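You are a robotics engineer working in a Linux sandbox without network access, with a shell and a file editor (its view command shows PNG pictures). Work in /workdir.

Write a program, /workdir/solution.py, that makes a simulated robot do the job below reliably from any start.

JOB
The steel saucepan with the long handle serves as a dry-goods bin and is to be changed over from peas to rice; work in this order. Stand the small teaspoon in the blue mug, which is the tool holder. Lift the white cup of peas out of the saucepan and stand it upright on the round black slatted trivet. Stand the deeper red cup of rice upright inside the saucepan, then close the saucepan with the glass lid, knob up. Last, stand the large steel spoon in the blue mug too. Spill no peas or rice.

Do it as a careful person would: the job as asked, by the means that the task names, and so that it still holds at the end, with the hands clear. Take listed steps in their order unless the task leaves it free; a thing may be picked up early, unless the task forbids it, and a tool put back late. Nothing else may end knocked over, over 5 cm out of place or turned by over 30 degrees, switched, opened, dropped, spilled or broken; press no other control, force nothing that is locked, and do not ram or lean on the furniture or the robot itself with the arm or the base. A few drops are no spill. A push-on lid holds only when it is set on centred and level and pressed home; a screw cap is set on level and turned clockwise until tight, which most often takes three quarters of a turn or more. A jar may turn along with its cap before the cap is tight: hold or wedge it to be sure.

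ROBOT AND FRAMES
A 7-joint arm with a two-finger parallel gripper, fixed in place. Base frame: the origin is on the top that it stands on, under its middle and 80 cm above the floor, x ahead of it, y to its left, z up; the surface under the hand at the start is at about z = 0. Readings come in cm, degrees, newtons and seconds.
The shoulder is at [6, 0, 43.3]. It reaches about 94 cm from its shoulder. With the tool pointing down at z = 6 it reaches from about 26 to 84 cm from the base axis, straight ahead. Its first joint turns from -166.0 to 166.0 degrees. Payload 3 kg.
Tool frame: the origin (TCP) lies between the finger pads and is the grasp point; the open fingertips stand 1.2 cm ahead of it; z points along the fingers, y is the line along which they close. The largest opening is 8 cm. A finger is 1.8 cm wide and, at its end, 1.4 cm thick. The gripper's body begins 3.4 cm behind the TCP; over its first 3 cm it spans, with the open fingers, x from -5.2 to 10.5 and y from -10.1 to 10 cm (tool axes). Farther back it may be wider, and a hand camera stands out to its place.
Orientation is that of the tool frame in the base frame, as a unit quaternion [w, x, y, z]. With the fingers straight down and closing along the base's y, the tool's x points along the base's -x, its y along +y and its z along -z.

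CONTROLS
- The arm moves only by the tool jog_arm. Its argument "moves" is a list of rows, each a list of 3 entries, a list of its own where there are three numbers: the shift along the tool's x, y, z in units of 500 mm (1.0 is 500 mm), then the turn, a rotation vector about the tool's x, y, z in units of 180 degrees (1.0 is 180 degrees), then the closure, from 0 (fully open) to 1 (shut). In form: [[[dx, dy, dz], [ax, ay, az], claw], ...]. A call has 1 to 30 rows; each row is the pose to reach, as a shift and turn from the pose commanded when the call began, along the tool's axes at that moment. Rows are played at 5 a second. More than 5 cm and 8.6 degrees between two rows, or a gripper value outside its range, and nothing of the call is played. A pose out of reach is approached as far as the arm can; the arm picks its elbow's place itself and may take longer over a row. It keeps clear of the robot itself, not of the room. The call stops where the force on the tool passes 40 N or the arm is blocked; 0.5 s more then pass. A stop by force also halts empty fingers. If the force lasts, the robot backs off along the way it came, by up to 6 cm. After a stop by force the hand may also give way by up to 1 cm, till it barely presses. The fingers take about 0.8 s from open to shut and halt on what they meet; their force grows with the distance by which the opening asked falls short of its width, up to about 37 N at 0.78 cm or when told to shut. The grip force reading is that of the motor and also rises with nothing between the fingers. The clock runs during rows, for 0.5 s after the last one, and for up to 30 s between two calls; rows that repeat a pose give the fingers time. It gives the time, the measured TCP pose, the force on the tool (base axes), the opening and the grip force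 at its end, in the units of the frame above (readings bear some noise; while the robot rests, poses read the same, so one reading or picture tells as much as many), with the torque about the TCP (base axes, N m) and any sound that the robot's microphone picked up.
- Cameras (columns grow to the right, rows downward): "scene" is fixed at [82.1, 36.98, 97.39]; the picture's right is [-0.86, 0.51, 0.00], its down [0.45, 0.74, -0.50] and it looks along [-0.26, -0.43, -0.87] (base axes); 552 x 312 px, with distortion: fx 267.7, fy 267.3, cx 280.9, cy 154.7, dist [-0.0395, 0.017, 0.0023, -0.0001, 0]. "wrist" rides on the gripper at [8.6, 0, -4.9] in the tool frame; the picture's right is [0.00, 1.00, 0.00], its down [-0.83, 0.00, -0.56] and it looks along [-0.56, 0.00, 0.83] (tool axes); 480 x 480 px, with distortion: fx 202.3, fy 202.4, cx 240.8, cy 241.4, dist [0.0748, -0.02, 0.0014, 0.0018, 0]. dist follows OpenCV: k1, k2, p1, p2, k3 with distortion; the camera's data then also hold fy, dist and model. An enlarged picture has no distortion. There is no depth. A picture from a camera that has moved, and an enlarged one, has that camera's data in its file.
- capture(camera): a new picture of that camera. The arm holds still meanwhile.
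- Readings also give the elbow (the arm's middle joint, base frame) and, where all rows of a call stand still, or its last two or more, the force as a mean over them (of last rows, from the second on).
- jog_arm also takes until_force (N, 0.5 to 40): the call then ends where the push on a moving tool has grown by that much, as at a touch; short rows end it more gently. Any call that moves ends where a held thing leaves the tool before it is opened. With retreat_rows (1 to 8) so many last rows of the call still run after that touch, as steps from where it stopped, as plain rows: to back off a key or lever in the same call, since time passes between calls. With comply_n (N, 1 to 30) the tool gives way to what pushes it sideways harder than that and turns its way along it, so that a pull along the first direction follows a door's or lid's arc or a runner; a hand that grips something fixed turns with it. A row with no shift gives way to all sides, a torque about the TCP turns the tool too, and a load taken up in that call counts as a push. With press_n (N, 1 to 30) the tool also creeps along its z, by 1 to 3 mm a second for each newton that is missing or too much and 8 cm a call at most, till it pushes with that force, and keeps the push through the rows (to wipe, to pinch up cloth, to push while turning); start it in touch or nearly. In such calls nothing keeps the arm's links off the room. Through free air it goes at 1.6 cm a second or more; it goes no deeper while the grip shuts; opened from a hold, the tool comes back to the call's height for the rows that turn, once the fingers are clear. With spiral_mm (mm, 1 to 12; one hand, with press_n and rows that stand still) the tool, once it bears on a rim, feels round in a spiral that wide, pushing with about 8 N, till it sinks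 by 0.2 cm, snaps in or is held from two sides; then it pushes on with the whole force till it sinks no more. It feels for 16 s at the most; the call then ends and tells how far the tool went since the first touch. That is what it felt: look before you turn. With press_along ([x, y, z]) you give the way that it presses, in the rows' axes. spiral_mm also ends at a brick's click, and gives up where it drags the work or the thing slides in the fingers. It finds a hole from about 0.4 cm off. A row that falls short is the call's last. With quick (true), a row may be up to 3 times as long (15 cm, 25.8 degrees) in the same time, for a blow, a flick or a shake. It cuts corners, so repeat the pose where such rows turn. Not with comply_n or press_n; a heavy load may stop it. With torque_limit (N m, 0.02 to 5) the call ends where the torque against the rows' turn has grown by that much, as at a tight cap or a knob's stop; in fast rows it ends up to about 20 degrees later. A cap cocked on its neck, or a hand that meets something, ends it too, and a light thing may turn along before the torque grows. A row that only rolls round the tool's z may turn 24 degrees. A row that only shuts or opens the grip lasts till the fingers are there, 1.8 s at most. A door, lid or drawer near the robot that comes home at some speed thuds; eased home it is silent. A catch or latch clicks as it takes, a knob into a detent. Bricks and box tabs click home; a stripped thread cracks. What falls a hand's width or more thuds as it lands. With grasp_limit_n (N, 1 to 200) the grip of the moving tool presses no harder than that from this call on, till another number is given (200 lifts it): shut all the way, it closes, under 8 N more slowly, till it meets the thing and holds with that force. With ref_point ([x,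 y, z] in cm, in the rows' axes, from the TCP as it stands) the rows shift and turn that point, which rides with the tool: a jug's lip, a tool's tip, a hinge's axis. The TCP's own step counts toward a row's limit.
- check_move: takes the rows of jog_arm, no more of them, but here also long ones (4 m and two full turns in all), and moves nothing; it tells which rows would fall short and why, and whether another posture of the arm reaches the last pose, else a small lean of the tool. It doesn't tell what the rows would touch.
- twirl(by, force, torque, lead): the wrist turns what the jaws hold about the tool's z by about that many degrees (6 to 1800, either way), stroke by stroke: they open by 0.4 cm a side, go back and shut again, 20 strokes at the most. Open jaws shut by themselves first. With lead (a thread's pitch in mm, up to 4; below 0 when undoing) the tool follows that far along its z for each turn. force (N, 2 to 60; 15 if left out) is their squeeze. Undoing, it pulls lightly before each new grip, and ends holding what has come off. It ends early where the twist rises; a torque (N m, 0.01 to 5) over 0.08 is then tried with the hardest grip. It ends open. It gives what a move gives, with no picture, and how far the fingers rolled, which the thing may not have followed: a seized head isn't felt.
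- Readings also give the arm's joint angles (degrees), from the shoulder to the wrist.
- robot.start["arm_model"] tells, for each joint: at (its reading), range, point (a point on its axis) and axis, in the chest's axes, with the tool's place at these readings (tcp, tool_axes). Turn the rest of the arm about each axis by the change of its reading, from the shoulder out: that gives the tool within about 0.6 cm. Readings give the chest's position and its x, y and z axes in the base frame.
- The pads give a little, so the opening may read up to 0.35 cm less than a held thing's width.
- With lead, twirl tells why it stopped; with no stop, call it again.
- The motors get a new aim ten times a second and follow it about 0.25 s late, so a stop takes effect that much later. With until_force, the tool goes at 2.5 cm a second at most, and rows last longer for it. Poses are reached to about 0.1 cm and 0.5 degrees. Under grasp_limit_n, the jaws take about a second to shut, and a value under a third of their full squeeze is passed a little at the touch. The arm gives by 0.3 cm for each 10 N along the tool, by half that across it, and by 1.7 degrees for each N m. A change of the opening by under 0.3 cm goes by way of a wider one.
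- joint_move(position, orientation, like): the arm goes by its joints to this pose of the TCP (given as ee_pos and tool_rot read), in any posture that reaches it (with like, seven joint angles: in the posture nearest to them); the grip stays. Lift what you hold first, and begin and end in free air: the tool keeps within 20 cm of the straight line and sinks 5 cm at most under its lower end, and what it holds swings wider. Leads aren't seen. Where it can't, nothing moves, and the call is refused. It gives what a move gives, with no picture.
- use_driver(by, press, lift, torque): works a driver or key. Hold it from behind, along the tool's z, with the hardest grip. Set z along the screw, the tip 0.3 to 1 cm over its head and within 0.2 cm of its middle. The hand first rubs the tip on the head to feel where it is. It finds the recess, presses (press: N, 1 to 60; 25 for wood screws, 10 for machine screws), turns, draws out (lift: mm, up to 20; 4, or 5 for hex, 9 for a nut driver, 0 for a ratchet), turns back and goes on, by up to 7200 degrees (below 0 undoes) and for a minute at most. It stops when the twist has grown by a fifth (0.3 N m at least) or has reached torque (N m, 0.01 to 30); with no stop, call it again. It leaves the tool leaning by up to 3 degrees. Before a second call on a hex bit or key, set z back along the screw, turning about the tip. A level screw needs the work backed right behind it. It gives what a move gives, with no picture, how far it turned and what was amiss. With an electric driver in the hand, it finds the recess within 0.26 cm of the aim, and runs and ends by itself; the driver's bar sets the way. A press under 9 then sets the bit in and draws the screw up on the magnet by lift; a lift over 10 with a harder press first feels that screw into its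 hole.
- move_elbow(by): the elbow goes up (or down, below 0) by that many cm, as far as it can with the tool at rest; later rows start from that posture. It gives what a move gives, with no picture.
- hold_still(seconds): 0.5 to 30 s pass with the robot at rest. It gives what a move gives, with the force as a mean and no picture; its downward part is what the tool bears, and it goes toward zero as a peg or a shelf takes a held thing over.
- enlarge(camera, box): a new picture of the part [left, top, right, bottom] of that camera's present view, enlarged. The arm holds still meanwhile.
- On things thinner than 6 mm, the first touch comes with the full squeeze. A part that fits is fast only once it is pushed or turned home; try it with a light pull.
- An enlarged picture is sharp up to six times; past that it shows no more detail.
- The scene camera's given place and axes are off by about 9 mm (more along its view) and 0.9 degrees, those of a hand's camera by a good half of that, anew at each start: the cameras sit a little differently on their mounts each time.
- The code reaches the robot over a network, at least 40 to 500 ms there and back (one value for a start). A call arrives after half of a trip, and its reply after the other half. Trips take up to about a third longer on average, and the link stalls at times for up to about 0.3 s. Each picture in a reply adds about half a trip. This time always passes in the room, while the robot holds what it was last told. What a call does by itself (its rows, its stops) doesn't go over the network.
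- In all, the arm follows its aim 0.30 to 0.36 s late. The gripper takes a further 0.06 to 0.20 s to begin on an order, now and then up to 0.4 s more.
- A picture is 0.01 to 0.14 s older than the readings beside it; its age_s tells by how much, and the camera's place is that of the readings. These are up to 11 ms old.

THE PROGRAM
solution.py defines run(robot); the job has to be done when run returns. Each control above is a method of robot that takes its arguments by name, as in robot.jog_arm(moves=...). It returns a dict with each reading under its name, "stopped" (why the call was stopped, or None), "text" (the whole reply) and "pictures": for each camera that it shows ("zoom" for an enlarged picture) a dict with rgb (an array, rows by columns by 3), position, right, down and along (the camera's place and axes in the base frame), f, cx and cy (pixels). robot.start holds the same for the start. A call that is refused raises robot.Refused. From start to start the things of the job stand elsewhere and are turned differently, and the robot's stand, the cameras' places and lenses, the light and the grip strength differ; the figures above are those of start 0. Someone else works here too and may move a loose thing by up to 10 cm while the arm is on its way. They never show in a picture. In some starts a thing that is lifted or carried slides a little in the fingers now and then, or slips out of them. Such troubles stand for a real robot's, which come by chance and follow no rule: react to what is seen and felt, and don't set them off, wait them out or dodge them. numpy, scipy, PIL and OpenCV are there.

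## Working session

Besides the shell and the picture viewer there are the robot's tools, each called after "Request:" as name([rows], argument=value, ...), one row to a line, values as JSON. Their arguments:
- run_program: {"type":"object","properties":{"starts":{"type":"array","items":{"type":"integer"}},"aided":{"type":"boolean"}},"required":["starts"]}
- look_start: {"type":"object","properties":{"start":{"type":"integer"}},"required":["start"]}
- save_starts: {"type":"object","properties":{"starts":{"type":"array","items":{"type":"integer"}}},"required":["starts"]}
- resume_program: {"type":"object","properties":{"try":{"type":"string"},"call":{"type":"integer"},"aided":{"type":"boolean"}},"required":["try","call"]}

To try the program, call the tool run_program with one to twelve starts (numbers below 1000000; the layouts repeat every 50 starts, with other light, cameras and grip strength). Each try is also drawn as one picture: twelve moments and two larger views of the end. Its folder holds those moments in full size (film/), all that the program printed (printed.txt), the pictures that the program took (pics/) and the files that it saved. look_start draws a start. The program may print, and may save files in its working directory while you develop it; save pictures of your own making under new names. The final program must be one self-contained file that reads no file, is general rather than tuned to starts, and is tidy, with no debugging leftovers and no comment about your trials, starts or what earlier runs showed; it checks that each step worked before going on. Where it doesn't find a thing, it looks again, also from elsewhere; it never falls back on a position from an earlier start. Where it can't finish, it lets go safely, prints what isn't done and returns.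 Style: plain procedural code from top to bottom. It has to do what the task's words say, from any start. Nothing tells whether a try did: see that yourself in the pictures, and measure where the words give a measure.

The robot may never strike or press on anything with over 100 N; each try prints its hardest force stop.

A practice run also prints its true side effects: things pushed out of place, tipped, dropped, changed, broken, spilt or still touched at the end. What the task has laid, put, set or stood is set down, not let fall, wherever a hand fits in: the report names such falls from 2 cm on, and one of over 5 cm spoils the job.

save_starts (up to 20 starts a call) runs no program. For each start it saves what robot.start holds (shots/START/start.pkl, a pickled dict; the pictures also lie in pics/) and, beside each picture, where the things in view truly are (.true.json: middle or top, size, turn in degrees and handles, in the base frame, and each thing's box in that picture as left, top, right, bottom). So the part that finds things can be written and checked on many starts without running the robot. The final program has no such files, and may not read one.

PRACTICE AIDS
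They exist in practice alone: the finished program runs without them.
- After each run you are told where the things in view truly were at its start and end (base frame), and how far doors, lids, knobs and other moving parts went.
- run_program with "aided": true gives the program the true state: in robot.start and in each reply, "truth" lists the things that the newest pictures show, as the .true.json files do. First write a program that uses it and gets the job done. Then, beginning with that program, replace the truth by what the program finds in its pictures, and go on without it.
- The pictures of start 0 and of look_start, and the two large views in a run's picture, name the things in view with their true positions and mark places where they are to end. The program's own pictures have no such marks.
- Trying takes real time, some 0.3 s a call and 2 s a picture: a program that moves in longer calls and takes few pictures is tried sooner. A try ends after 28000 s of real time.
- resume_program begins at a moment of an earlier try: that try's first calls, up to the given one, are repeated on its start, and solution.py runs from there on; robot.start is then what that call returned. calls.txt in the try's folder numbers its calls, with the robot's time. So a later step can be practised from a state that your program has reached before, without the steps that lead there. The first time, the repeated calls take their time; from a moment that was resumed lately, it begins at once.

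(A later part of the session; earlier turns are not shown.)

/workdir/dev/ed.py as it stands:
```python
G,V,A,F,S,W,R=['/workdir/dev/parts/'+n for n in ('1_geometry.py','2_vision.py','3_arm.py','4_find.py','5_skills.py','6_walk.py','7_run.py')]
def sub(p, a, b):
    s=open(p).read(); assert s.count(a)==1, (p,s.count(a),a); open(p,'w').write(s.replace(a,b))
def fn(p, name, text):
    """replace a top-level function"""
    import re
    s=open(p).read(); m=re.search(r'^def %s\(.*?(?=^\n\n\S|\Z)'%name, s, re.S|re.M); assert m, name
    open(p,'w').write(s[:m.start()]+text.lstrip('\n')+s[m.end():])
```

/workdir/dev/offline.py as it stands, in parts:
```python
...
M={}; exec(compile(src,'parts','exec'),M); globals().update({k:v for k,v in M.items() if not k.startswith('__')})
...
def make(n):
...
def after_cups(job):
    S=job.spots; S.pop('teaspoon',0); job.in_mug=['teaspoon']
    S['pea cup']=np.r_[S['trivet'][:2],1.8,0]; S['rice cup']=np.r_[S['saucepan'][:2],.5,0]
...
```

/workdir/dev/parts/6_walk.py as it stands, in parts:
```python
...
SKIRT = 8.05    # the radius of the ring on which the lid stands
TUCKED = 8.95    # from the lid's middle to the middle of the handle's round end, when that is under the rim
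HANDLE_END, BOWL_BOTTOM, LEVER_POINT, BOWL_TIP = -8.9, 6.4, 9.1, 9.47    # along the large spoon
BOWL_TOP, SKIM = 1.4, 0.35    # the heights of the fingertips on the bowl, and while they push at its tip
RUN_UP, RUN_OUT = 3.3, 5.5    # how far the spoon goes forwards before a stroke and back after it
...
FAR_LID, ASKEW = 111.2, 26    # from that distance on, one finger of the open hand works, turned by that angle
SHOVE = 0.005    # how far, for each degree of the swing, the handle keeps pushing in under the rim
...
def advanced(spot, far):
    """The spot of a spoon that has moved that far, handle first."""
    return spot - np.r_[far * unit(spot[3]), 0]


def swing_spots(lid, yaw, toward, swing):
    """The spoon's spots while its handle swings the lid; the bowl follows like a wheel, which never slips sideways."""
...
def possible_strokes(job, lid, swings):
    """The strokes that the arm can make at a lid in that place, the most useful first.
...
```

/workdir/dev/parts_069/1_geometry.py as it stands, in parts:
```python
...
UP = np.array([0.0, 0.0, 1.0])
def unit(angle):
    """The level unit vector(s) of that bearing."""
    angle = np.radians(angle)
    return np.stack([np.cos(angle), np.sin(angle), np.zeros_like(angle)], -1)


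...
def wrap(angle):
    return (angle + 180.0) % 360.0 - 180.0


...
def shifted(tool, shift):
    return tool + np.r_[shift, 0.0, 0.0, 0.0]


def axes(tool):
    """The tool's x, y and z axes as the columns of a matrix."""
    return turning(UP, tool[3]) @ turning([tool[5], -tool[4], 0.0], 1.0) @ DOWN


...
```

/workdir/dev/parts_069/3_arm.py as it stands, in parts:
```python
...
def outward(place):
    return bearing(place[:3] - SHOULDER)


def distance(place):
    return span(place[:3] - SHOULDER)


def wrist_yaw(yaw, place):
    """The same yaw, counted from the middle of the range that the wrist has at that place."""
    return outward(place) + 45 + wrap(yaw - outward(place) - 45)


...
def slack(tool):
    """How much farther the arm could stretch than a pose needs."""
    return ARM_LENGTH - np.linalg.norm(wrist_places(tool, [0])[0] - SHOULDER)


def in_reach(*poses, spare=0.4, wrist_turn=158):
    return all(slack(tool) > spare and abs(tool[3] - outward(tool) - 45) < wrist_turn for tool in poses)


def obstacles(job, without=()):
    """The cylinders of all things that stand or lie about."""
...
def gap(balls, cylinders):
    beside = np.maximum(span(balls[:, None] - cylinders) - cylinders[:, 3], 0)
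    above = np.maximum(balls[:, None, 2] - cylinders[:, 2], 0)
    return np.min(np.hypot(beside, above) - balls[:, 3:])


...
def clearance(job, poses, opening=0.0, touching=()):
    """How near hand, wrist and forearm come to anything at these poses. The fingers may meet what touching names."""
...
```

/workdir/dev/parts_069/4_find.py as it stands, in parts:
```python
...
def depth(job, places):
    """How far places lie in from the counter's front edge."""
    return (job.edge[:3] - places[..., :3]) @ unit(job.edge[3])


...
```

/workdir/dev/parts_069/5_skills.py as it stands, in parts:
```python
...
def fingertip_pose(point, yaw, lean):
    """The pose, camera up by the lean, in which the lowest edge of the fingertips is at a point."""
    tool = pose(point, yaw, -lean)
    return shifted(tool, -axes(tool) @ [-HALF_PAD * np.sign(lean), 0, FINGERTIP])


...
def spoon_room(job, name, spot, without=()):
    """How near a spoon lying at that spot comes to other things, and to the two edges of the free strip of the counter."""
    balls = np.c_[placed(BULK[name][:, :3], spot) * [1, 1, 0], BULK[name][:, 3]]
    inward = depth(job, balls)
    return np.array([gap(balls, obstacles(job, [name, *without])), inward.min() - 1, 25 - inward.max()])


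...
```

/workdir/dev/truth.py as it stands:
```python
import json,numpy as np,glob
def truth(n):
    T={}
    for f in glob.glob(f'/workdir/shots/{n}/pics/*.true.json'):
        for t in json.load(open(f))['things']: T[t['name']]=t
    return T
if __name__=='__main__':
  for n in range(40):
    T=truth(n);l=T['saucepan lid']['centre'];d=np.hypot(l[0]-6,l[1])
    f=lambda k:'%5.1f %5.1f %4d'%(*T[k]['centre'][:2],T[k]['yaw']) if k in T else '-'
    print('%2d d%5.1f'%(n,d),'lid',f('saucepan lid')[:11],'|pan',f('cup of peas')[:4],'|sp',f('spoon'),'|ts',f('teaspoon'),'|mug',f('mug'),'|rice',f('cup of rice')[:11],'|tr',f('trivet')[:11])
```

```bash
cd /workdir; cat dev/parts/6_walk.py dev/parts/7_run.py; diff dev/parts/6_walk.py dev/parts_069/6_walk.py; cat dev/log.py; cat dev/build.sh; cat dev/t_strokes.py dev/offline.py
```

```text
# ---------------------------------------------------------------- a lid beyond the hand's reach
#
# The large spoon walks it closer. Lying on the counter, it is pushed with its handle under the lid's rim; a press on
# the tip of its bowl raises the rim, and a turn swings the lid about its far edge, to the left and right by turns.

SKIRT = 8.05    # the radius of the ring on which the lid stands
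TUCKED = 8.95    # from the lid's middle to the middle of the handle's round end, when that is under the rim
HANDLE_END, BOWL_BOTTOM, LEVER_POINT, BOWL_TIP = -8.9, 6.4, 9.1, 9.47    # along the large spoon
BOWL_TOP, SKIM = 1.4, 0.35    # the heights of the fingertips on the bowl, and while they push at its tip
RUN_UP, RUN_OUT = 3.3, 5.5    # how far the spoon goes forwards before a stroke and back after it
PUSH_LEAN = 26    # leaning more, the fingers would meet the tip with their ends and tilt the spoon
FAR_LID, ASKEW = 111.2, 26    # from that distance on, one finger of the open hand works, turned by that angle
SHOVE = 0.005    # how far, for each degree of the swing, the handle keeps pushing in under the rim


def on_spoon(spot, along, height, lean, far=False):
    """The pose with the fingertips' edge across a lying spoon and the fingers leaning towards its handle."""
    tool = fingertip_pose(spot[:3] + along * unit(spot[3]) + height * UP, wrist_yaw(spot[3] + far * ASKEW, spot), lean)
    return shifted(tool, -4.7 * far * axes(tool)[:, 1])


def advanced(spot, far):
    """The spot of a spoon that has moved that far, handle first."""
    return spot - np.r_[far * unit(spot[3]), 0]


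def swing_spots(lid, yaw, toward, swing):
    """The spoon's spots while its handle swings the lid; the bowl follows like a wheel, which never slips sideways."""
    far_edge, spots = lid[:3] + SKIRT * unit(toward), []
    for done in np.linspace(0, swing, 2 + abs(swing) // 5):
        end = far_edge - (SKIRT + TUCKED - SHOVE * abs(done)) * unit(toward + done)
        if spots:
            yaw += wrap(bearing(advanced(spots[-1], -BOWL_BOTTOM)[:3] - end) - yaw)
        spots.append(advanced(np.r_[end, yaw], HANDLE_END))
    return spots + [advanced(spots[-1], -RUN_OUT)]


def stroke_poses(waiting, spots, lean, far):
    """The poses that push the spoon in and step over its tip, and those that lever and swing it."""
    push_lean = min(lean, PUSH_LEAN)
    behind = BOWL_TIP + 2 * HALF_PAD * np.cos(np.radians(push_lean))
    stages = [(behind, SKIM, push_lean), (behind + 0.3, SKIM + 0.3, push_lean), (behind, BOWL_TOP + 0.6, push_lean),
              (LEVER_POINT, BOWL_TOP + 0.6, lean)]
    pushing = [on_spoon(waiting, behind + 1, SKIM, push_lean, far)] + [on_spoon(spots[0], *stage, far) for stage in stages]
    return pushing, [on_spoon(spot, LEVER_POINT, BOWL_TOP - 0.5, lean, far) for spot in spots]


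def possible_strokes(job, lid, swings):
    """The strokes that the arm can make at a lid in that place, the most useful first.

    Each is the lid's place after it, the spot where the spoon waits for it, its swing and the hand's lean.
    """
    others, ahead, far, wishes = obstacles(job, ["lid", "large spoon"]), outward(lid), distance(lid) > FAR_LID, []
    for toward, swing in product(ahead + np.arange(-70, 71, 5), swings):
        after = lid[:3] + (SKIRT + SHOVE * abs(swing)) * unit(toward) - SKIRT * unit(toward + swing)
        room = gap(np.array([[*after, 9]]), others)
        if (6 < depth(job, after) < 17.5 and depth(job, lid[:3] + SKIRT * unit(toward)) > 1
                and room > 0 and distance(after) < distance(lid) + 0.3):
            wishes.append((distance(after) + 0.04 * (depth(job, after) - 9) ** 2 + max(0, 2 - room), toward, swing, after))
    for _, toward, swing, after in sorted(wishes, key=lambda wish: wish[0]):
        for heading in sorted(ahead + np.arange(-39, 19, 3), key=lambda heading: abs(heading - toward)):
            tip = lid[:3] - TUCKED * unit(toward) - (LEVER_POINT - HANDLE_END) * unit(heading)
            if abs(heading - toward) > 60 or distance(tip) > 85.5 + 2 * far:
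                continue
            spots = swing_spots(lid, heading + 180, toward, swing)
            waiting = advanced(spots[0], -RUN_UP - 1.7 * far)
            room = np.min([spoon_room(job, "large spoon", spot, ["lid"]) for spot in [waiting] + spots])
            for lean in LEANS if room > 0.3 and abs(wrap(spots[-1][3] + 180 - toward - swing)) < 55 else ():
                pushing, levering = stroke_poses(waiting, spots, lean, far)
                poses = [levering[0], *levering[-2:], *pushing[:2], on_spoon(waiting, BOWL_BOTTOM, BOWL_TOP, lean)]
                if in_reach(*poses, spare=0.1) and clearance(job, poses, 8 * far, ["large spoon", "lid"]) > 0.4:
                    job.stroke = (round(wrap(toward - ahead)), swing, round(wrap(heading - ahead)), round(wrap(spots[-1][3] + 180 - ahead)), lean, after.round(1))
                    yield after, waiting, swing, lean
                    break
            else:
                continue
            break


def plan_stroke(job):
    """The most useful stroke after which the lid can still be swung back towards the counter's front."""
    inwards = int(np.sign(np.cross(unit(outward(job.spots["lid"])), unit(job.edge[3]))[2]))
    deepest = np.inf
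    for after, *stroke in possible_strokes(job, job.spots["lid"], (-35, -28, -21, -15, 15, 21, 28, 35)):
        keep = job.stroke
        if depth(job, after) < deepest:
            if stroke[1] * inwards < 0 or distance(after) < 85 or any(possible_strokes(job, after, [-15 * inwards])):
                job.stroke = keep
                return stroke
            deepest = depth(job, after) - 0.3
    return None


def plan_slide_to_wait(job, goal):
    """The slide that brings the large spoon to a spot, or else nearest to it with its bowl still within reach."""
    now = job.spots["large spoon"]
    nearer = [spot for spot in spots_around(now)
              if apart(spot, goal) < apart(now, goal) - 3 and distance(advanced(spot, -BOWL_BOTTOM)) < 81]
    nearer.sort(key=lambda spot: apart(spot, goal))
    return plan_slide(job, "large spoon", [goal] * bool(abs(wrap(goal[3] - now[3])) < 100) + nearer)


def watch(job):
    """Find the lid and the spoon in one picture."""
    travel(job, on_spoon(job.spots["large spoon"], BOWL_BOTTOM, 15, 38))
    view = look(job)
    for name in ("lid", "large spoon"):
        if not sight(job, [view], name, 12, (0,)):
            look_around_for(job, name)


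def make_stroke(job, swing, lean):
    lid, waiting, far = job.spots["lid"], job.spots["large spoon"], distance(job.spots["lid"]) > FAR_LID
    aside = (lid - advanced(waiting, -HANDLE_END))[:3] @ unit(waiting[3] - 90) / TUCKED
    spots = swing_spots(lid, waiting[3], waiting[3] + 180 + np.degrees(np.arcsin(np.clip(aside, -1, 1))), swing)
    (behind, pushed, *step_over), (pressed, *swung, out) = stroke_poses(waiting, spots, lean, far)
    job.opening = 8.0 * far
    travel(job, shifted(behind, 3 * UP))
    check_unmoved(job, "large spoon")
    lower(job, behind)
    jog(job, pushed, step=0.4, until_force=8)
    jog(job, *step_over, step=0.6)
    job.spots["large spoon"] = spots[0]
    if touch(job, pressed, 3):
        jog(job, shifted(job.tool, -0.8 * UP), step=0.15)
        jog(job, *level(job, swung), step=0.4, turn=2.5)
        jog(job, shifted(job.tool, 0.68 * UP), step=0.15)
        jog(job, *level(job, [out]), step=0.7)
        job.spots["large spoon"] = spots[-1]
    jog(job, shifted(job.tool, 1.5 * UP), step=0.3)


def walk_lid(job):
    for _ in range(40):
        stroke = None if plan_knob_grasp(job) else plan_stroke(job)
        if not stroke:
            return
        (waiting, swing, lean), lid = stroke, job.spots["lid"]
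        for _ in range(6):
            drag(job, "large spoon", 4, plan_slide_to_wait, waiting)
            if apart(job.spots["large spoon"], waiting) < 1.5:
                break
        watch(job)
        if apart(job.spots["large spoon"], waiting) + span(job.spots["lid"] - lid) < 2.2:
            make_stroke(job, swing, lean)
            watch(job)


# ---------------------------------------------------------------- the job

TRIES = 14


def close_saucepan(job):
    if job.held != "lid":
        fetch_lid(job)
        take(job, "lid", line_up(job, "lid", plan_knob_grasp), 7.0)
    set_down(job, "saucepan", LID_SEAT, 5, 7.0)
    locate(job, "lid")
    if not stands_on(job, "lid", "saucepan", LID_SEAT, 0.7):
        raise Trouble("the lid does not sit squarely on the saucepan")


def fetch_lid(job):
    """Bring the lid to where the hand reaches its knob."""
    for _ in range(6):
        if distance(job.spots["lid"]) > 90 and not plan_lid_drag(job):
            walk_lid(job)
        if plan_knob_grasp(job):
            return
        if distance(job.spots["lid"]) < 93 and not plan_lid_drag(job):
            drag(job, "large spoon", 4, plan_slide_aside, "lid")
        drag(job, "lid", 10, plan_lid_drag)


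def back_off(job):
    if job.tool[2] < 30:
        jog(job, shifted(job.tool, 6 * UP), step=1.5)
    if not job.held:
        job.opening = 8.0
        jog(job, shifted(job.tool, (6 if job.tool[2] < 20 else 0) * UP), grasp_limit_n=FULL_GRIP)


def let_go(job):
    """Put down what the hand holds, and take the hand clear."""
    back_off(job)
    if job.held in SPOON_SCALE:
        lay_down(job)
    elif job.held:
        travel(job, shifted(job.grasp[0], 3 * UP))
        touch(job, shifted(job.grasp[0], -1.2 * UP), 4)
        release(job, job.reply["grip_width"] + 2)
        withdraw(job, 4 * UP)


def carry_out(job, step, *details):
    """Try a step until it has worked; False if it never does."""
    for job.attempt in range(TRIES):
        try:
            if job.attempt:
                back_off(job)
            if step is not survey:
                straighten_arm(job)
                if job.attempt % 4 == 3 and not job.held:
                    review(job)
            step(job, *details)
            return True
        except (Trouble, job.robot.Refused) as trouble:
            print(f"Trouble: {trouble}.")
    return False


def run(robot):
    job = SimpleNamespace(robot=robot, mount=np.zeros(6), spots={}, in_mug=[], held=None, load=None, opening=8.0)
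    joints = robot.start["joint angles"]
    note(job, robot.start, joints[0] + joints[2] - joints[6])
    steps = [("looking over the counter", survey),
             ("teaspoon into the mug", stand_spoon, "teaspoon"),
             ("pea cup onto the trivet", move_cup, "pea cup", "trivet", TRIVET_TOP, 5),
             ("rice cup into the saucepan", move_cup, "rice cup", "saucepan", PAN_FLOOR, 11),
             ("lid onto the saucepan", close_saucepan),
             ("large spoon into the mug", stand_spoon, "large spoon")]
    while steps and carry_out(job, *steps[0][1:]):
        steps.pop(0)
    if steps:
        carry_out(job, let_go)
        print(f"Not done: {', '.join(step[0] for step in steps)}.")
14d13
< FAR_LID, ASKEW = 111.2, 26    # from that distance on, one finger of the open hand works, turned by that angle
18c17
< def on_spoon(spot, along, height, lean, far=False):
---
> def on_spoon(spot, along, height, lean):
20,21c19
<     tool = fingertip_pose(spot[:3] + along * unit(spot[3]) + height * UP, wrist_yaw(spot[3] + far * ASKEW, spot), lean)
<     return shifted(tool, -4.7 * far * axes(tool)[:, 1])
---
>     return fingertip_pose(spot[:3] + along * unit(spot[3]) + height * UP, wrist_yaw(spot[3], spot), lean)
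40c38
< def stroke_poses(waiting, spots, lean, far):
---
> def stroke_poses(waiting, spots, lean):
46,47c44,45
<     pushing = [on_spoon(waiting, behind + 1, SKIM, push_lean, far)] + [on_spoon(spots[0], *stage, far) for stage in stages]
<     return pushing, [on_spoon(spot, LEVER_POINT, BOWL_TOP - 0.5, lean, far) for spot in spots]
---
>     pushing = [on_spoon(waiting, behind + 1, SKIM, push_lean)] + [on_spoon(spots[0], *stage) for stage in stages]
>     return pushing, [on_spoon(spot, LEVER_POINT, BOWL_TOP - 0.5, lean) for spot in spots]
55c53
<     others, ahead, far, wishes = obstacles(job, ["lid", "large spoon"]), outward(lid), distance(lid) > FAR_LID, []
---
>     others, ahead, wishes = obstacles(job, ["lid", "large spoon"]), outward(lid), []
65c63
<             if abs(heading - toward) > 60 or distance(tip) > 85.5 + 2 * far:
---
>             if abs(heading - toward) > 60 or distance(tip) > 85.5:
68c66
<             waiting = advanced(spots[0], -RUN_UP - 1.7 * far)
---
>             waiting = advanced(spots[0], -RUN_UP)
71c69
<                 pushing, levering = stroke_poses(waiting, spots, lean, far)
---
>                 pushing, levering = stroke_poses(waiting, spots, lean)
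73c71
<                 if in_reach(*poses, spare=0.1) and clearance(job, poses, 8 * far, ["large spoon", "lid"]) > 0.4:
---
>                 if in_reach(*poses, spare=0.1) and clearance(job, poses, 0, ["large spoon", "lid"]) > 0.4:
115c113
<     lid, waiting, far = job.spots["lid"], job.spots["large spoon"], distance(job.spots["lid"]) > FAR_LID
---
>     lid, waiting = job.spots["lid"], job.spots["large spoon"]
118,119c116,117
<     (behind, pushed, *step_over), (pressed, *swung, out) = stroke_poses(waiting, spots, lean, far)
<     job.opening = 8.0 * far
---
>     (behind, pushed, *step_over), (pressed, *swung, out) = stroke_poses(waiting, spots, lean)
>     job.opening = 0.0


# ======== development wrapper (not part of the final program)
import sys as _sys, time as _time, json as _json
_LOG = open("log.txt", "w"); _J = open("joints.txt", "w"); _T = {}; _N = [0]
def L(*a):
    print(*a, file=_LOG, flush=True)
def _r(v, n=1): return np.round(np.asarray(v, float), n).tolist()
class _Spy:
    def __init__(s, robot): s._r = robot; s.start = robot.start; s.Refused = robot.Refused
    def __getattr__(s, name):
        f = getattr(s._r, name)
        def call(**k):
            r = f(**k); _N[0] += 1
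            fr = _sys._getframe(1); chain = []
            while fr and len(chain) < 5: chain.append(fr.f_code.co_name); fr = fr.f_back
            chain = [c for c in chain if c not in ('jog', 'go', 'carry_out', '_run', 'run', 'w')]
            if name == 'check_move':
                if "every row is in reach" not in r['text']: L(_N[0], 'check', chain[2:3], r['text'][:170].replace('\n', ' '))
                return r
            ch = []
            if 'joint angles' in r and name != 'capture': print(_json.dumps([_N[0], '<'.join(chain[:2]), r['ee_pos'], r['tool_rot'], r['joint angles'], r['elbow']]), file=_J, flush=True)
            for t in r.get('truth', []):
                if t['name'] in ('teaspoon', 'spoon', 'mug', 'cup of peas', 'cup of rice', 'saucepan', 'saucepan lid', 'trivet'):
                    v = (t['centre'], t['yaw'], t['tilt'])
                    o = _T.get(t['name'])
                    if o is None or np.abs(np.subtract(o[0], v[0])).max() > .15 or abs(o[2] - v[2]) > 1: ch.append(f"{t['name']}{v}".replace(' ', '')); _T[t['name']] = v
            if name == 'jog_arm':
                L(_N[0], '<'.join(chain[:2]), {a: b for a, b in k.items() if a not in ('moves', 'press_along')} or '', _r(r['ee_pos'], 2), 'F', _r(r['contact_force']), 'w', r['grip_width'], ('f%.1f' % r['finger_force'] if 0.4 < r['finger_force'] < 30 else ''), ('J%s' % np.round(r['joint angles']).astype(int).tolist() if 'travel' in chain[:1] and abs(r['joint angles'][2]) > 45 else ''), r['stopped'] or '', 'OOR' if 'out of reach' in r['text'] else '', [l for l in r['text'].split('\n') if 'sound' in l or 'heard' in l] or '', *ch)
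            else: L(_N[0], name, *ch)
            return r
        return call
def TRUE(name): return _T.get(name)
def _wrap(name, show):
    f = globals()[name]
    def w(*a, **k):
        t = _time.time(); r = f(*a, **k); L('   *', name, show(a, r), '%.1fs' % (_time.time() - t)); return r
    globals()[name] = w
_wrap('search', lambda a, r: (a[1], _r(r[0], 2), round(float(r[1]), 2)))
_wrap('read_survey', lambda a, r: (r, _r(a[0].mount, 2), _r(a[0].edge)))
_wrap('climb', lambda a, r: 0) if 0 else 0
_wrap('plan_stroke', lambda a, r: r and a[0].stroke)
for _n in [n for n in list(globals()) if n.startswith('plan_') and n != 'plan_stroke']:
    _wrap(_n, lambda a, r: r and [_r(p) for p in r[1:]] if isinstance(r, list) else r)
_run = run
def run(robot):
    _run(_Spy(robot))
#!/bin/bash
cd /workdir; cat dev/parts/*.py "$@" > solution.py; python3 -m py_compile solution.py && wc -l solution.py
import sys,time; sys.path.insert(0,'/workdir/dev')
from offline import *
def apply(job,name,p):
    _,a,b=p; s=job.spots[name]; turn=b[3]-a[3]
    job.spots[name]=np.r_[(b[:3]+turning(UP,turn)@(s[:3]-a[:3]))[:2],0,s[3]+turn]; job.tool=shifted(b,HOVER)
def walk(job,verbose=True):
    out=''
    for k in range(40):
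        if plan_knob_grasp(job): return True,k,out
        p=plan_stroke(job)
        if not p: return False,k,out+'X %s'%job.spots['lid'][:2]
        for i in range(6):
            q=plan_slide_to_wait(job,p[0])
            if q is None: return False,k,out+'NOSLIDE %s %s'%(job.spots['large spoon'].round(),p[0].round())
            apply(job,'large spoon',q); out+='s'
            if apart(job.spots['large spoon'],p[0])<1.5: break
        lid=job.spots['lid']; sp=swing_spots(lid,p[0][3],outward(lid)+job.stroke[0],p[1])
        job.spots['lid']=np.r_[job.stroke[5],0]; job.spots['large spoon']=sp[-1]
        out+='%+d[%.1f %.0f] '%(p[1],distance(job.spots['lid']),depth(job,job.spots['lid']))
    return False,k,out
if __name__=='__main__':
  for n in map(int,sys.argv[1:]):
    job=make(n); after_cups(job); d=distance(job.spots['lid']); t=time.time()
    ok,k,out=walk(job); print(n,'%.1f'%d,out,'|',ok,k,round(time.time()-t),'s',flush=True)
import sys; sys.path.insert(0,'/workdir'); sys.path.insert(0,'/workdir/dev')
import numpy as np, importlib.util
src=''.join(open(f).read() for f in sorted(__import__('glob').glob('/workdir/dev/parts/*.py')))
M={}; exec(compile(src,'parts','exec'),M); globals().update({k:v for k,v in M.items() if not k.startswith('__')})
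M['arm_can']=lambda job,stops: True
M['choose']=lambda job,plans: min(plans,key=lambda p:p[0])[1] if plans else None
from truth import truth
def make(n):
    T=truth(n); c=lambda k,z=0: np.r_[T[k]['centre'][:2],z,0.]
    S={}
    S['pea cup']=c('cup of peas',.5); S['saucepan']=c('cup of peas'); S['rice cup']=c('cup of rice'); S['lid']=c('saucepan lid'); S['trivet']=c('trivet')
    S['mug']=c('mug')-1.9*np.r_[unit(np.float64(T['mug']['yaw'])),0]
    for a,b in (('large spoon','spoon'),('teaspoon','teaspoon')): S[a]=np.r_[T[b]['centre'][:2],0,T[b]['yaw']]
    across=T['saucepan']['yaw']+180.
    job=SimpleNamespace(spots=S,in_mug=[],held=None,load=None,opening=8.,attempt=0,tool=pose([60,0,40],45),edge=np.r_[S['saucepan'][:3]+32.85*unit(np.float64(across)),across])
    S['mug'][3]=T['mug']['yaw']; job.mugyaw=T['mug']['yaw']
    return job
def after_cups(job):
    S=job.spots; S.pop('teaspoon',0); job.in_mug=['teaspoon']
    S['pea cup']=np.r_[S['trivet'][:2],1.8,0]; S['rice cup']=np.r_[S['saucepan'][:2],.5,0]
def after_lid(job): job.spots['lid']=np.r_[job.spots['saucepan'][:2],9.1,0]
def way(job,name):
    if plan_pinch(job,name): return '.'
    return 'd' if plan_slide_to_pinch(job,name) else 'X'
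```

```bash
cd /workdir; pkill -f fuzz.py; cat > /tmp/far.py <<'EOF'
import sys; sys.path.insert(0,'/workdir/dev')
from offline import *
job=make(2); after_cups(job)
lid=job.spots['lid']; print({k:v.round(1).tolist() for k,v in job.spots.items()}, distance(lid), depth(job,lid), outward(lid))
ahead=outward(lid)
others=obstacles(job,['lid','large spoon'])
def on(spot,along,height,lean,askew,side):
    tool = fingertip_pose(spot[:3] + along * unit(spot[3]) + height * UP, wrist_yaw(spot[3] + askew, spot), lean)
    return shifted(tool, -4.7 * side * axes(tool)[:, 1])
res=[]
for toward,swing in product(ahead+np.arange(-70,71,5),(-35,-28,-21,-15,15,21,28,35)):
    after = lid[:3] + (SKIRT + SHOVE * abs(swing)) * unit(toward) - SKIRT * unit(toward + swing)
    room=gap(np.array([[*after,9]]),others)
    if not (6<depth(job,after)<17.5 and room>0 and distance(after)<distance(lid)-0.1): continue
    for heading in ahead+np.arange(-39,19,3):
        tip = lid[:3] - TUCKED * unit(toward) - (LEVER_POINT - HANDLE_END) * unit(heading)
        if abs(heading-toward)>60 or distance(tip)>88.5: continue
        spots=swing_spots(lid,heading+180,toward,swing)
        for askew,side,lean in product((-40,-26,-15,15,26,40),(-1,1),(34,40,45)):
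            if askew*side<0: continue
            ps=[on(s,LEVER_POINT,0.9,lean,askew,side) for s in (spots[0],spots[-2])]
            sl=min(slack(p) for p in ps)
            if sl<0.1: continue
            cl=clearance(job,ps,8,['large spoon','lid'])
            res.append((round(distance(after),2),round(depth(job,after),1),round(toward-ahead),swing,round(heading-ahead),askew,side,lean,round(sl,2),round(cl,2),round(distance(tip),1)))
res.sort()
print(len(res))
for r in [r for r in res if r[-2]>0.3][:40]: print(r)
EOF
time python3 /tmp/far.py
```

```text
{'pea cup': [45.6, 5.2, 1.8, 0.0], 'saucepan': [77.0, -19.0, 0.0, 0.0], 'rice cup': [77.0, -19.0, 0.5, 0.0], 'lid': [119.1, -0.5, 0.0, 0.0], 'trivet': [45.6, 5.2, 0.0, 0.0], 'mug': [92.4, -18.0, 0.0, -86.0], 'large spoon': [80.0, -6.5, 0.0, 2.0]} 113.1011052112224 14.35 -0.25329534152696076
104
(np.float64(112.5), np.float64(17.2), -25, 21, 9, -40, -1, 45, np.float64(0.14), np.float64(0.87), np.float64(87.2))
(np.float64(112.56), np.float64(16.4), -25, 15, 0, -26, -1, 45, np.float64(0.17), np.float64(0.84), np.float64(87.1))
(np.float64(112.56), np.float64(16.4), -25, 15, 0, 40, 1, 45, np.float64(0.2), np.float64(1.11), np.float64(87.1))
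(np.float64(112.56), np.float64(16.4), -25, 15, 3, 40, 1, 45, np.float64(0.27), np.float64(1.11), np.float64(87.1))
(np.float64(112.56), np.float64(16.4), -25, 15, 6, -40, -1, 45, np.float64(0.29), np.float64(0.83), np.float64(87.1))
(np.float64(112.56), np.float64(16.4), -25, 15, 6, 26, 1, 45, np.float64(0.21), np.float64(1.11), np.float64(87.1))
(np.float64(112.56), np.float64(16.4), -25, 15, 9, -40, -1, 45, np.float64(0.14), np.float64(0.87), np.float64(87.2))
(np.float64(112.56), np.float64(16.4), -25, 15, 9, 26, 1, 45, np.float64(0.18), np.float64(1.1), np.float64(87.2))
(np.float64(112.74), np.float64(16.4), -20, 15, 0, -26, -1, 40, np.float64(0.17), np.float64(1.21), np.float64(86.7))
(np.float64(112.74), np.float64(16.4), -20, 15, 0, -26, -1, 45, np.float64(0.45), np.float64(0.8), np.float64(86.7))
(np.float64(112.74), np.float64(16.4), -20, 15, 0, 40, 1, 45, np.float64(0.19), np.float64(1.11), np.float64(86.7))
(np.float64(112.74), np.float64(16.4), -20, 15, 3, -26, -1, 45, np.float64(0.28), np.float64(0.61), np.float64(86.7))
(np.float64(112.74), np.float64(16.4), -20, 15, 3, 40, 1, 40, np.float64(0.24), np.float64(1.66), np.float64(86.7))
(np.float64(112.74), np.float64(16.4), -20, 15, 3, 40, 1, 45, np.float64(0.55), np.float64(1.11), np.float64(86.7))
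(np.float64(112.74), np.float64(16.4), -20, 15, 6, -40, -1, 40, np.float64(0.25), np.float64(1.25), np.float64(86.8))
(np.float64(112.74), np.float64(16.4), -20, 15, 6, -40, -1, 45, np.float64(0.57), np.float64(0.9), np.float64(86.8))
(np.float64(112.74), np.float64(16.4), -20, 15, 6, 26, 1, 45, np.float64(0.17), np.float64(1.1), np.float64(86.8))
(np.float64(112.74), np.float64(16.4), -20, 15, 6, 40, 1, 45, np.float64(0.36), np.float64(1.04), np.float64(86.8))
(np.float64(112.74), np.float64(16.4), -20, 15, 9, -40, -1, 45, np.float64(0.4), np.float64(0.58), np.float64(86.9))
(np.float64(112.74), np.float64(16.4), -20, 15, 9, 26, 1, 40, np.float64(0.15), np.float64(1.13), np.float64(86.9))
(np.float64(112.74), np.float64(16.4), -20, 15, 9, 26, 1, 45, np.float64(0.46), np.float64(1.09), np.float64(86.9))
(np.float64(112.74), np.float64(16.4), -20, 15, 12, 15, 1, 45, np.float64(0.12), np.float64(0.99), np.float64(87.1))
(np.float64(112.75), np.float64(17.3), -20, 21, 3, -26, -1, 45, np.float64(0.15), np.float64(0.61), np.float64(86.7))
(np.float64(112.75), np.float64(17.3), -20, 21, 6, 40, 1, 45, np.float64(0.3), np.float64(1.04), np.float64(86.8))
(np.float64(112.75), np.float64(17.3), -20, 21, 9, -40, -1, 45, np.float64(0.14), np.float64(0.58), np.float64(86.9))
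(np.float64(112.92), np.float64(12.2), 15, -15, -15, -26, -1, 45, np.float64(0.19), np.float64(0.59), np.float64(87.1))
(np.float64(112.92), np.float64(12.2), 15, -15, -12, 40, 1, 45, np.float64(0.3), np.float64(0.78), np.float64(86.9))
(np.float64(112.92), np.float64(16.5), -15, 15, -3, -15, -1, 45, np.float64(0.21), np.float64(0.69), np.float64(86.5))
(np.float64(112.92), np.float64(16.5), -15, 15, 0, -26, -1, 40, np.float64(0.16), np.float64(1.21), np.float64(86.5))
(np.float64(112.92), np.float64(16.5), -15, 15, 0, -26, -1, 45, np.float64(0.46), np.float64(0.8), np.float64(86.5))
(np.float64(112.92), np.float64(16.5), -15, 15, 0, 40, 1, 45, np.float64(0.12), np.float64(1.11), np.float64(86.5))
(np.float64(112.92), np.float64(16.5), -15, 15, 3, 40, 1, 40, np.float64(0.31), np.float64(1.51), np.float64(86.5))
(np.float64(112.92), np.float64(16.5), -15, 15, 3, 40, 1, 45, np.float64(0.57), np.float64(1.11), np.float64(86.5))
(np.float64(112.92), np.float64(16.5), -15, 15, 6, -40, -1, 40, np.float64(0.24), np.float64(0.7), np.float64(86.6))
(np.float64(112.92), np.float64(16.5), -15, 15, 6, -40, -1, 45, np.float64(0.47), np.float64(0.72), np.float64(86.6))
(np.float64(112.92), np.float64(16.5), -15, 15, 6, 40, 1, 40, np.float64(0.28), np.float64(0.35), np.float64(86.6))
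(np.float64(112.92), np.float64(16.5), -15, 15, 9, 26, 1, 40, np.float64(0.31), np.float64(0.43), np.float64(86.7))
(np.float64(112.92), np.float64(16.5), -15, 15, 9, 26, 1, 45, np.float64(0.49), np.float64(0.38), np.float64(86.7))
real	0m3.481s
user	0m3.605s
sys	0m0.072s
```

```bash
cd /workdir; cat > /tmp/far2.py <<'EOF'
import sys,time; sys.path.insert(0,'/workdir/dev')
import offline
from offline import *
import t_strokes
def make_on(askew,side):
    def on_spoon(spot, along, height, lean, far=False):
        tool = fingertip_pose(spot[:3] + along * unit(spot[3]) + height * UP, wrist_yaw(spot[3] + far * askew, spot), lean)
        return shifted(tool, -4.7 * side * far * axes(tool)[:, 1])
    return on_spoon
job=make(2); after_cups(job)
lid=job.spots['lid']; ahead=outward(lid)
for askew,side in ((-26,-1),(-33,-1),(-40,-1),(26,1),(40,1)):
    M['on_spoon']=on=make_on(askew,side)
    print('==',askew,side)
    for toward,swing in ((15,-15),(20,-15),(-15,15),(-25,15),(-25,21)):
        best=None
        for heading in range(-21,19,3):
            spots=swing_spots(lid,ahead+heading+180,ahead+toward,swing)
            waiting=advanced(spots[0],-RUN_UP-1.7)
            for lean in (34,40,45):
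                pushing,levering=M['stroke_poses'](waiting,spots,lean,True)
                poses=[levering[0],*levering[-2:],*pushing[:2]]
                w=on(waiting,BOWL_BOTTOM,BOWL_TOP,lean)
                sl=[slack(p) for p in poses+[w]]
                if min(sl)<-0.3: continue
                cl=[clearance(job,[p],8,['large spoon','lid']) for p in poses]+[clearance(job,[w],0,['large spoon','lid'])]
                sc=min(min(sl)-0.1,min(cl)-0.4)
                if best is None or sc>best[0]: best=(round(sc,2),heading,lean,np.round(sl,1).tolist(),np.round(cl,1).tolist())
        print(toward,swing,best)
EOF
time python3 /tmp/far2.py
```

```text
== -26 -1
15 -15 (np.float64(-0.4), -15, 40, [-0.1, 0.8, 5.8, 5.4, 0.1, 0.3], [1.5, 0.4, 0.0, 1.9, 1.9, 1.7])
20 -15 (np.float64(-0.42), -15, 45, [0.0, 1.2, 6.1, 5.2, -0.1, 0.4], [1.1, -0.0, 0.0, 1.1, 1.4, 1.3])
-15 15 (np.float64(-0.4), -3, 40, [0.4, -0.3, 4.3, 6.1, 0.6, 1.0], [1.2, 1.7, 1.7, 0.0, 1.8, 2.0])
-25 15 (np.float64(-0.08), -3, 45, [0.2, 0.0, 4.5, 5.6, 0.0, 0.6], [1.0, 1.1, 1.1, 1.3, 1.9, 1.6])
-25 21 (np.float64(-0.4), 3, 40, [-0.2, 0.0, 4.6, 5.4, -0.1, 0.6], [1.2, 1.7, 1.7, 0.0, 0.4, 2.0])
== -33 -1
15 -15 (np.float64(-0.4), -15, 45, [-0.2, 1.3, 6.3, 5.2, -0.1, 0.5], [1.1, 1.0, 0.0, 2.6, 2.2, 1.3])
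20 -15 (np.float64(-0.47), -12, 45, [0.1, 1.3, 6.2, 5.5, 0.1, 0.6], [1.1, -0.1, 0.0, 0.5, 0.5, 1.6])
-15 15 (np.float64(-0.4), 0, 40, [0.5, -0.2, 4.5, 6.2, 0.7, 1.1], [1.3, 1.7, 1.7, 0.0, 1.1, 1.6])
-25 15 (np.float64(-0.13), 0, 45, [0.3, 0.1, 4.7, 5.7, 0.1, 0.6], [1.0, 1.1, 1.1, 0.3, 2.1, 1.6])
-25 21 (np.float64(-0.4), 3, 45, [0.3, -0.3, 4.2, 5.7, 0.1, 0.6], [0.8, 1.1, 1.1, 0.0, 1.6, 1.6])
== -40 -1
15 -15 (np.float64(-0.4), -12, 45, [-0.2, 1.3, 6.3, 5.5, 0.1, 0.8], [1.1, 0.7, 0.0, 2.6, 1.6, 1.4])
20 -15 (np.float64(-0.54), -9, 45, [0.0, 1.3, 6.2, 5.7, 0.2, 0.8], [1.1, -0.0, -0.1, 0.1, 0.0, 0.5])
-15 15 (np.float64(-0.4), 3, 40, [0.5, -0.2, 4.6, 6.3, 0.7, 1.1], [1.4, 1.7, 1.7, 0.0, 0.2, 0.6])
-25 15 (np.float64(-0.4), 3, 40, [-0.0, -0.1, 4.6, 5.8, 0.2, 0.6], [1.4, 1.7, 1.7, 0.0, 1.7, 2.0])
-25 21 (np.float64(-0.52), 9, 45, [0.1, 0.3, 5.1, 5.4, -0.1, 0.5], [0.9, 1.1, 1.1, 0.0, -0.1, 0.1])
== 26 1
15 -15 (np.float64(-1.44), -3, 34, [-0.2, 0.0, 4.9, 5.9, 0.4, 0.7], [1.2, 0.2, -0.4, 0.6, 1.6, -1.0])
20 -15 (np.float64(-1.6), -3, 40, [0.0, 0.6, 5.5, 5.7, 0.2, 0.8], [0.2, -0.6, -1.2, -0.1, 1.2, -1.2])
-15 15 (np.float64(-0.73), 9, 34, [-0.2, -0.1, 4.8, 6.0, 0.5, 0.4], [0.9, 2.0, 1.8, 0.1, 1.2, -0.3])
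-25 15 (np.float64(-0.08), 6, 45, [0.2, 0.2, 4.9, 5.6, 0.0, 0.6], [1.1, 1.1, 0.5, 2.0, 2.3, 0.8])
-25 21 (np.float64(-0.23), 9, 40, [-0.1, -0.1, 4.6, 5.5, -0.0, 0.4], [1.7, 1.5, 1.7, 1.6, 2.1, 0.5])
== 40 1
15 -15 (np.float64(-0.32), -9, 34, [-0.2, 0.2, 5.2, 5.8, 0.4, 0.4], [2.0, 0.8, 0.6, 1.9, 2.1, 1.3])
20 -15 (np.float64(-0.88), -6, 34, [-0.3, -0.1, 4.9, 5.9, 0.4, 0.4], [0.8, -0.3, 0.3, 1.3, 1.1, -0.5])
-15 15 (np.float64(0.16), 3, 40, [0.5, 0.3, 5.1, 6.3, 0.7, 1.1], [1.5, 1.7, 1.6, 2.0, 2.1, 0.6])
-25 15 (np.float64(0.08), 3, 45, [0.3, 0.7, 5.4, 5.8, 0.2, 0.6], [1.1, 1.1, 1.1, 2.0, 2.6, 1.6])
-25 21 (np.float64(-0.01), 6, 45, [0.1, 0.5, 5.0, 5.7, 0.1, 0.6], [1.1, 1.1, 1.0, 2.0, 2.2, 0.8])
real	0m3.932s
user	0m4.024s
sys	0m0.100s
```

```bash
cd /workdir; cat > /tmp/ds.py <<'EOF'
import sys; sys.path.insert(0,'/workdir/dev')
from offline import *
rows=[]
for n in range(40):
    job=make(n); S=job.spots; along=unit(job.edge[3]-90)
    rows.append((round(distance(S['lid']),1),n,round(S['saucepan'][:3]@along,1),round((S['lid']-S['saucepan'])[:3]@along,1),round(depth(job,S['lid']),1)))
for r in sorted(rows): print(*r)
EOF
python3 /tmp/ds.py
```

```text
79.2 17 47.0 38.2 12.4
79.5 15 47.0 38.4 10.8
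81.6 11 47.0 40.5 9.2
83.3 9 57.0 32.3 12.2
83.3 24 47.0 42.2 10.0
84.4 20 57.0 33.4 14.6
84.8 1 57.0 33.8 13.6
85.2 0 67.0 24.0 8.8
85.6 39 62.0 29.5 10.8
85.7 26 57.0 34.7 15.2
86.7 30 47.0 45.7 13.2
87.5 8 57.0 36.5 13.0
87.5 23 57.0 36.5 12.2
87.9 21 57.0 36.8 10.2
87.9 38 57.0 36.8 8.8
88.4 16 62.0 32.4 12.8
89.6 29 57.0 38.6 12.6
90.3 3 62.0 34.3 12.0
90.6 13 57.0 39.5 9.8
90.9 34 62.0 34.9 12.0
91.9 35 57.0 40.9 13.4
92.1 6 57.0 41.1 13.0
93.2 10 52.0 47.1 8.7
96.5 7 62.0 40.5 13.6
96.5 36 67.0 35.5 11.0
98.9 18 67.0 37.8 9.0
100.3 4 67.0 39.3 11.0
101.6 22 62.0 45.6 12.0
102.9 19 67.0 41.8 9.8
104.0 32 57.0 52.9 8.6
104.3 25 57.0 51.4 13.5
105.5 12 67.0 42.4 9.4
107.4 33 62.0 51.4 11.8
107.6 31 67.0 46.5 9.5
108.1 14 77.0 37.0 10.5
109.3 5 67.0 48.3 11.0
110.2 28 77.0 39.2 12.0
110.6 27 77.0 39.6 10.6
110.8 37 77.0 39.8 13.8
113.1 2 77.0 42.1 14.4
```

```bash
cd /workdir; cat > /tmp/far3.py <<'EOF'
import sys,time; sys.path.insert(0,'/workdir/dev')
from offline import *
def make_on(askew,side):
    def on_spoon(spot, along, height, lean, far=False):
        tool = fingertip_pose(spot[:3] + along * unit(spot[3]) + height * UP, wrist_yaw(spot[3] + far * askew, spot), lean)
        return shifted(tool, -4.7 * side * far * axes(tool)[:, 1])
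    return on_spoon
job=make(2); after_cups(job)
lid=job.spots['lid']; ahead=outward(lid)
for askew,side in ((-15,-1),(-20,-1),(-26,-1),(33,1),(40,1),(46,1),(52,1),(60,1)):
    M['on_spoon']=on=make_on(askew,side)
    print('==',askew,side)
    for toward,swing in ((5,-15),(10,-15),(10,-21),(15,-15),(15,-21)):
        best=None
        for heading in range(-27,1,3):
            spots=swing_spots(lid,ahead+heading+180,ahead+toward,swing)
            waiting=advanced(spots[0],-RUN_UP-1.7)
            for lean in (34,40,45):
                pushing,levering=M['stroke_poses'](waiting,spots,lean,True)
                poses=[levering[0],*levering[-2:],*pushing[:2]]
                w=on(waiting,BOWL_BOTTOM,BOWL_TOP,lean)
                sl=[slack(p) for p in poses+[w]]
                if min(sl)<-0.3: continue
                cl=[clearance(job,[p],8,['large spoon','lid']) for p in poses]+[clearance(job,[w],0,['large spoon','lid'])]
                sc=min(min(sl)-0.1,min(cl)-0.4)
                if best is None or sc>best[0]: best=(round(float(sc),2),heading,lean,np.round(sl,1).tolist(),np.round(cl,1).tolist())
        print(toward,swing,best)
EOF
time python3 /tmp/far3.py
```

```text
== -15 -1
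5 -15 (-0.19, -18, 45, [0.2, 0.1, 5.1, 5.1, -0.1, 0.4], [1.1, 1.0, 0.9, 2.6, 2.2, 1.6])
10 -15 (-0.25, -18, 45, [0.1, 0.4, 5.3, 5.0, -0.1, 0.3], [1.0, 0.6, 0.3, 2.6, 2.0, 1.6])
10 -21 None
15 -15 (-0.49, -18, 45, [0.0, 0.6, 5.5, 4.9, -0.3, 0.2], [1.0, -0.1, 0.0, 2.3, 1.9, 1.6])
15 -21 (-1.6, -18, 40, [-0.3, -0.2, 4.8, 4.9, -0.3, -0.0], [1.4, -1.1, -1.2, 2.3, 1.9, 2.1])
== -20 -1
5 -15 (-0.18, -18, 45, [0.1, 0.4, 5.4, 5.1, -0.1, 0.4], [1.1, 0.8, 0.7, 2.6, 2.6, 1.6])
10 -15 (-0.23, -18, 45, [0.1, 0.7, 5.6, 5.1, -0.1, 0.3], [1.1, 0.8, 0.5, 2.6, 2.4, 1.6])
10 -21 (-0.77, -18, 45, [0.1, -0.0, 4.9, 5.1, -0.1, 0.3], [1.1, 0.1, -0.4, 2.6, 2.4, 1.6])
15 -15 (-0.4, -18, 45, [-0.0, 0.9, 5.9, 5.0, -0.3, 0.2], [1.0, 0.8, 0.0, 2.6, 2.2, 1.6])
15 -21 (-1.26, -18, 45, [-0.0, 0.3, 5.2, 5.0, -0.3, 0.2], [1.0, -0.6, -0.9, 2.6, 2.2, 1.6])
== -26 -1
5 -15 (-0.26, -18, 45, [-0.1, 0.7, 5.7, 5.0, -0.2, 0.4], [1.1, 1.0, 0.8, 2.6, 2.6, 1.6])
10 -15 (-0.31, -18, 45, [-0.1, 1.0, 5.9, 5.0, -0.2, 0.3], [1.1, 0.9, 0.6, 2.6, 2.6, 1.6])
10 -21 (-0.4, -18, 45, [-0.1, 0.4, 5.3, 5.0, -0.2, 0.3], [1.1, 0.8, 0.0, 2.6, 2.6, 1.6])
15 -15 (-0.4, -15, 40, [-0.1, 0.8, 5.8, 5.4, 0.1, 0.3], [1.5, 0.4, 0.0, 1.9, 1.9, 1.7])
15 -21 (-1.6, -15, 40, [-0.1, 0.2, 5.1, 5.4, 0.1, 0.3], [1.5, -1.1, -1.2, 1.9, 1.9, 1.7])
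== 33 1
5 -15 (0.14, -9, 40, [0.2, 0.4, 5.4, 5.7, 0.3, 1.1], [1.7, 1.7, 0.6, 2.6, 2.0, 1.8])
10 -15 (-0.15, -6, 34, [-0.0, -0.1, 4.9, 6.1, 0.6, 0.8], [2.1, 0.8, 0.5, 1.7, 2.0, 0.7])
10 -21 (-0.51, -12, 40, [-0.2, 0.2, 5.1, 5.2, -0.1, 0.8], [1.7, 1.4, -0.1, 2.6, 2.1, 1.7])
15 -15 (-0.32, -6, 34, [-0.2, 0.1, 5.1, 5.9, 0.4, 0.6], [1.6, 0.8, 0.4, 1.7, 2.0, 0.1])
15 -21 (-0.65, -12, 40, [-0.3, 0.5, 5.5, 5.1, -0.2, 0.6], [1.7, 0.6, -0.3, 2.5, 2.0, 1.8])
== 40 1
5 -15 (0.1, -12, 40, [0.2, 0.4, 5.4, 5.6, 0.3, 0.8], [1.7, 1.7, 0.8, 2.6, 2.4, 1.7])
10 -15 (0.05, -12, 40, [0.2, 0.7, 5.7, 5.6, 0.2, 0.8], [1.7, 1.5, 0.5, 2.6, 2.2, 1.7])
10 -21 (-0.37, -15, 40, [-0.2, 0.2, 5.2, 5.0, -0.2, 0.5], [1.7, 1.7, 0.0, 2.6, 2.6, 1.8])
15 -15 (-0.32, -9, 34, [-0.2, 0.2, 5.2, 5.8, 0.4, 0.4], [2.0, 0.8, 0.6, 1.9, 2.1, 1.3])
15 -21 (-1.39, -12, 40, [0.0, 0.2, 5.1, 5.5, 0.1, 0.6], [1.7, 0.2, -1.0, 2.2, 2.1, 1.8])
== 46 1
5 -15 (-0.03, -15, 45, [0.3, 0.6, 5.7, 5.3, 0.1, 0.7], [1.1, 1.1, 1.0, 2.6, 2.6, 1.6])
10 -15 (-0.1, -15, 40, [0.0, 0.6, 5.7, 5.3, 0.0, 0.5], [1.7, 1.7, 0.8, 2.6, 2.6, 1.8])
10 -21 (-1.11, -15, 40, [0.0, -0.2, 4.8, 5.3, 0.0, 0.5], [1.7, 1.6, -0.7, 2.6, 2.6, 1.8])
15 -15 (-0.21, -15, 40, [-0.1, 0.8, 5.9, 5.2, -0.1, 0.3], [1.7, 1.5, 0.6, 2.6, 2.6, 1.7])
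15 -21 (-1.19, -15, 40, [-0.1, 0.1, 5.2, 5.2, -0.1, 0.3], [1.7, 0.8, -0.8, 2.6, 2.6, 1.7])
== 52 1
5 -15 (-0.29, -15, 40, [0.2, -0.0, 5.1, 5.5, 0.2, 0.5], [1.7, 1.7, 0.1, 2.6, 2.6, 2.2])
10 -15 (-0.33, -18, 40, [-0.2, 0.5, 5.5, 4.9, -0.2, 0.1], [1.7, 1.7, 1.0, 2.6, 2.6, 2.2])
10 -21 (-1.6, -18, 45, [0.1, -0.1, 4.9, 4.9, -0.2, 0.3], [1.1, 1.1, -1.2, 2.6, 2.6, 1.6])
15 -15 (-0.64, -15, 40, [-0.0, 0.4, 5.5, 5.3, 0.0, 0.3], [1.7, 1.0, -0.2, 2.6, 2.6, 1.7])
15 -21 (-2.78, -15, 45, [0.3, -0.3, 4.7, 5.3, 0.0, 0.5], [1.1, 0.4, -2.4, 2.6, 2.6, 1.3])
== 60 1
5 -15 (-1.02, -18, 45, [0.2, -0.2, 4.9, 5.1, -0.1, 0.4], [1.1, 1.1, -0.6, 2.6, 2.6, 1.6])
10 -15 (-0.57, -18, 40, [-0.2, -0.1, 5.0, 5.0, -0.1, 0.1], [1.7, 1.7, -0.2, 2.6, 2.6, 2.2])
10 -21 None
15 -15 (-1.36, -18, 45, [-0.0, 0.2, 5.3, 4.9, -0.3, 0.2], [1.1, 1.1, -1.0, 2.6, 2.6, 1.6])
15 -21 None
real	0m4.335s
user	0m4.455s
sys	0m0.072s
```

```bash
cd /workdir; python3 - <<'EOF'
import sys; sys.path.insert(0,'dev')
from ed import *
sub(W,"FAR_LID, ASKEW = 111.2, 26","FAR_LID, ASKEW = 111.2, 40")
sub(W,"""                poses = [levering[0], *levering[-2:], *pushing[:2], on_spoon(waiting, BOWL_BOTTOM, BOWL_TOP, lean)]
                if in_reach(*poses, spare=0.1) and clearance(job, poses, 8 * far, ["large spoon", "lid"]) > 0.4:
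""","""                poses, sliding = [levering[0], *levering[-2:], *pushing[:2]], on_spoon(waiting, BOWL_BOTTOM, BOWL_TOP, lean)
                if (in_reach(*poses, sliding, spare=0.1) and clearance(job, poses, 8 * far, ["large spoon", "lid"]) > 0.4
                        and clearance(job, [sliding], 0, ["large spoon"]) > 0.4):
""")
EOF
time python3 dev/t_strokes.py 2
```

```text
2 113.1 X [119.1  -0.5] | False 0 3 s
real	0m3.230s
user	0m3.382s
sys	0m0.048s
```

```bash
cd /workdir; cat > /tmp/far4.py <<'EOF'
import sys,time; sys.path.insert(0,'/workdir/dev')
from offline import *
job=make(2); after_cups(job)
lid=job.spots['lid']
for s in possible_strokes(job,lid,(-35,-28,-21,-15,15,21,28,35)):
    st=job.stroke; print(st, round(distance(s[0]),2), round(depth(job,s[0]),1), [job.stroke for _ in possible_strokes(job,s[0],[-15])][:1])
for toward in (5,10):
  for heading in (-9,-12):
    ahead=outward(lid); spots=swing_spots(lid,ahead+heading+180,ahead+toward,-15); waiting=advanced(spots[0],-5)
    print(toward,heading,np.min([spoon_room(job, "large spoon", spot, ["lid"]) for spot in [waiting] + spots],0), wrap(spots[-1][3]+180-ahead-toward+15))
print(int(np.sign(np.cross(unit(outward(job.spots["lid"])), unit(job.edge[3]))[2])))
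EOF
time python3 /tmp/far4.py
```

```text
5 -9 [11.28245473  9.68363102  9.92545946] 17.392525153328393
5 -12 [12.30761436  9.5488155   9.93060292] 14.440401447607655
10 -9 [10.52866729 10.45008169  9.1509092 ] 12.447407905089221
10 -12 [11.58013999 10.32336577  9.15605265] 9.41957582156033
1
real	0m3.288s
user	0m3.417s
sys	0m0.072s
```

```bash
cd /workdir; cp dev/parts/6_walk.py dev/old_walk_onefinger.py; cp dev/parts_069/6_walk.py dev/parts/; diff -r dev/parts dev/parts_069; dev/build.sh dev/log.py
```

```text
1385 solution.py
```

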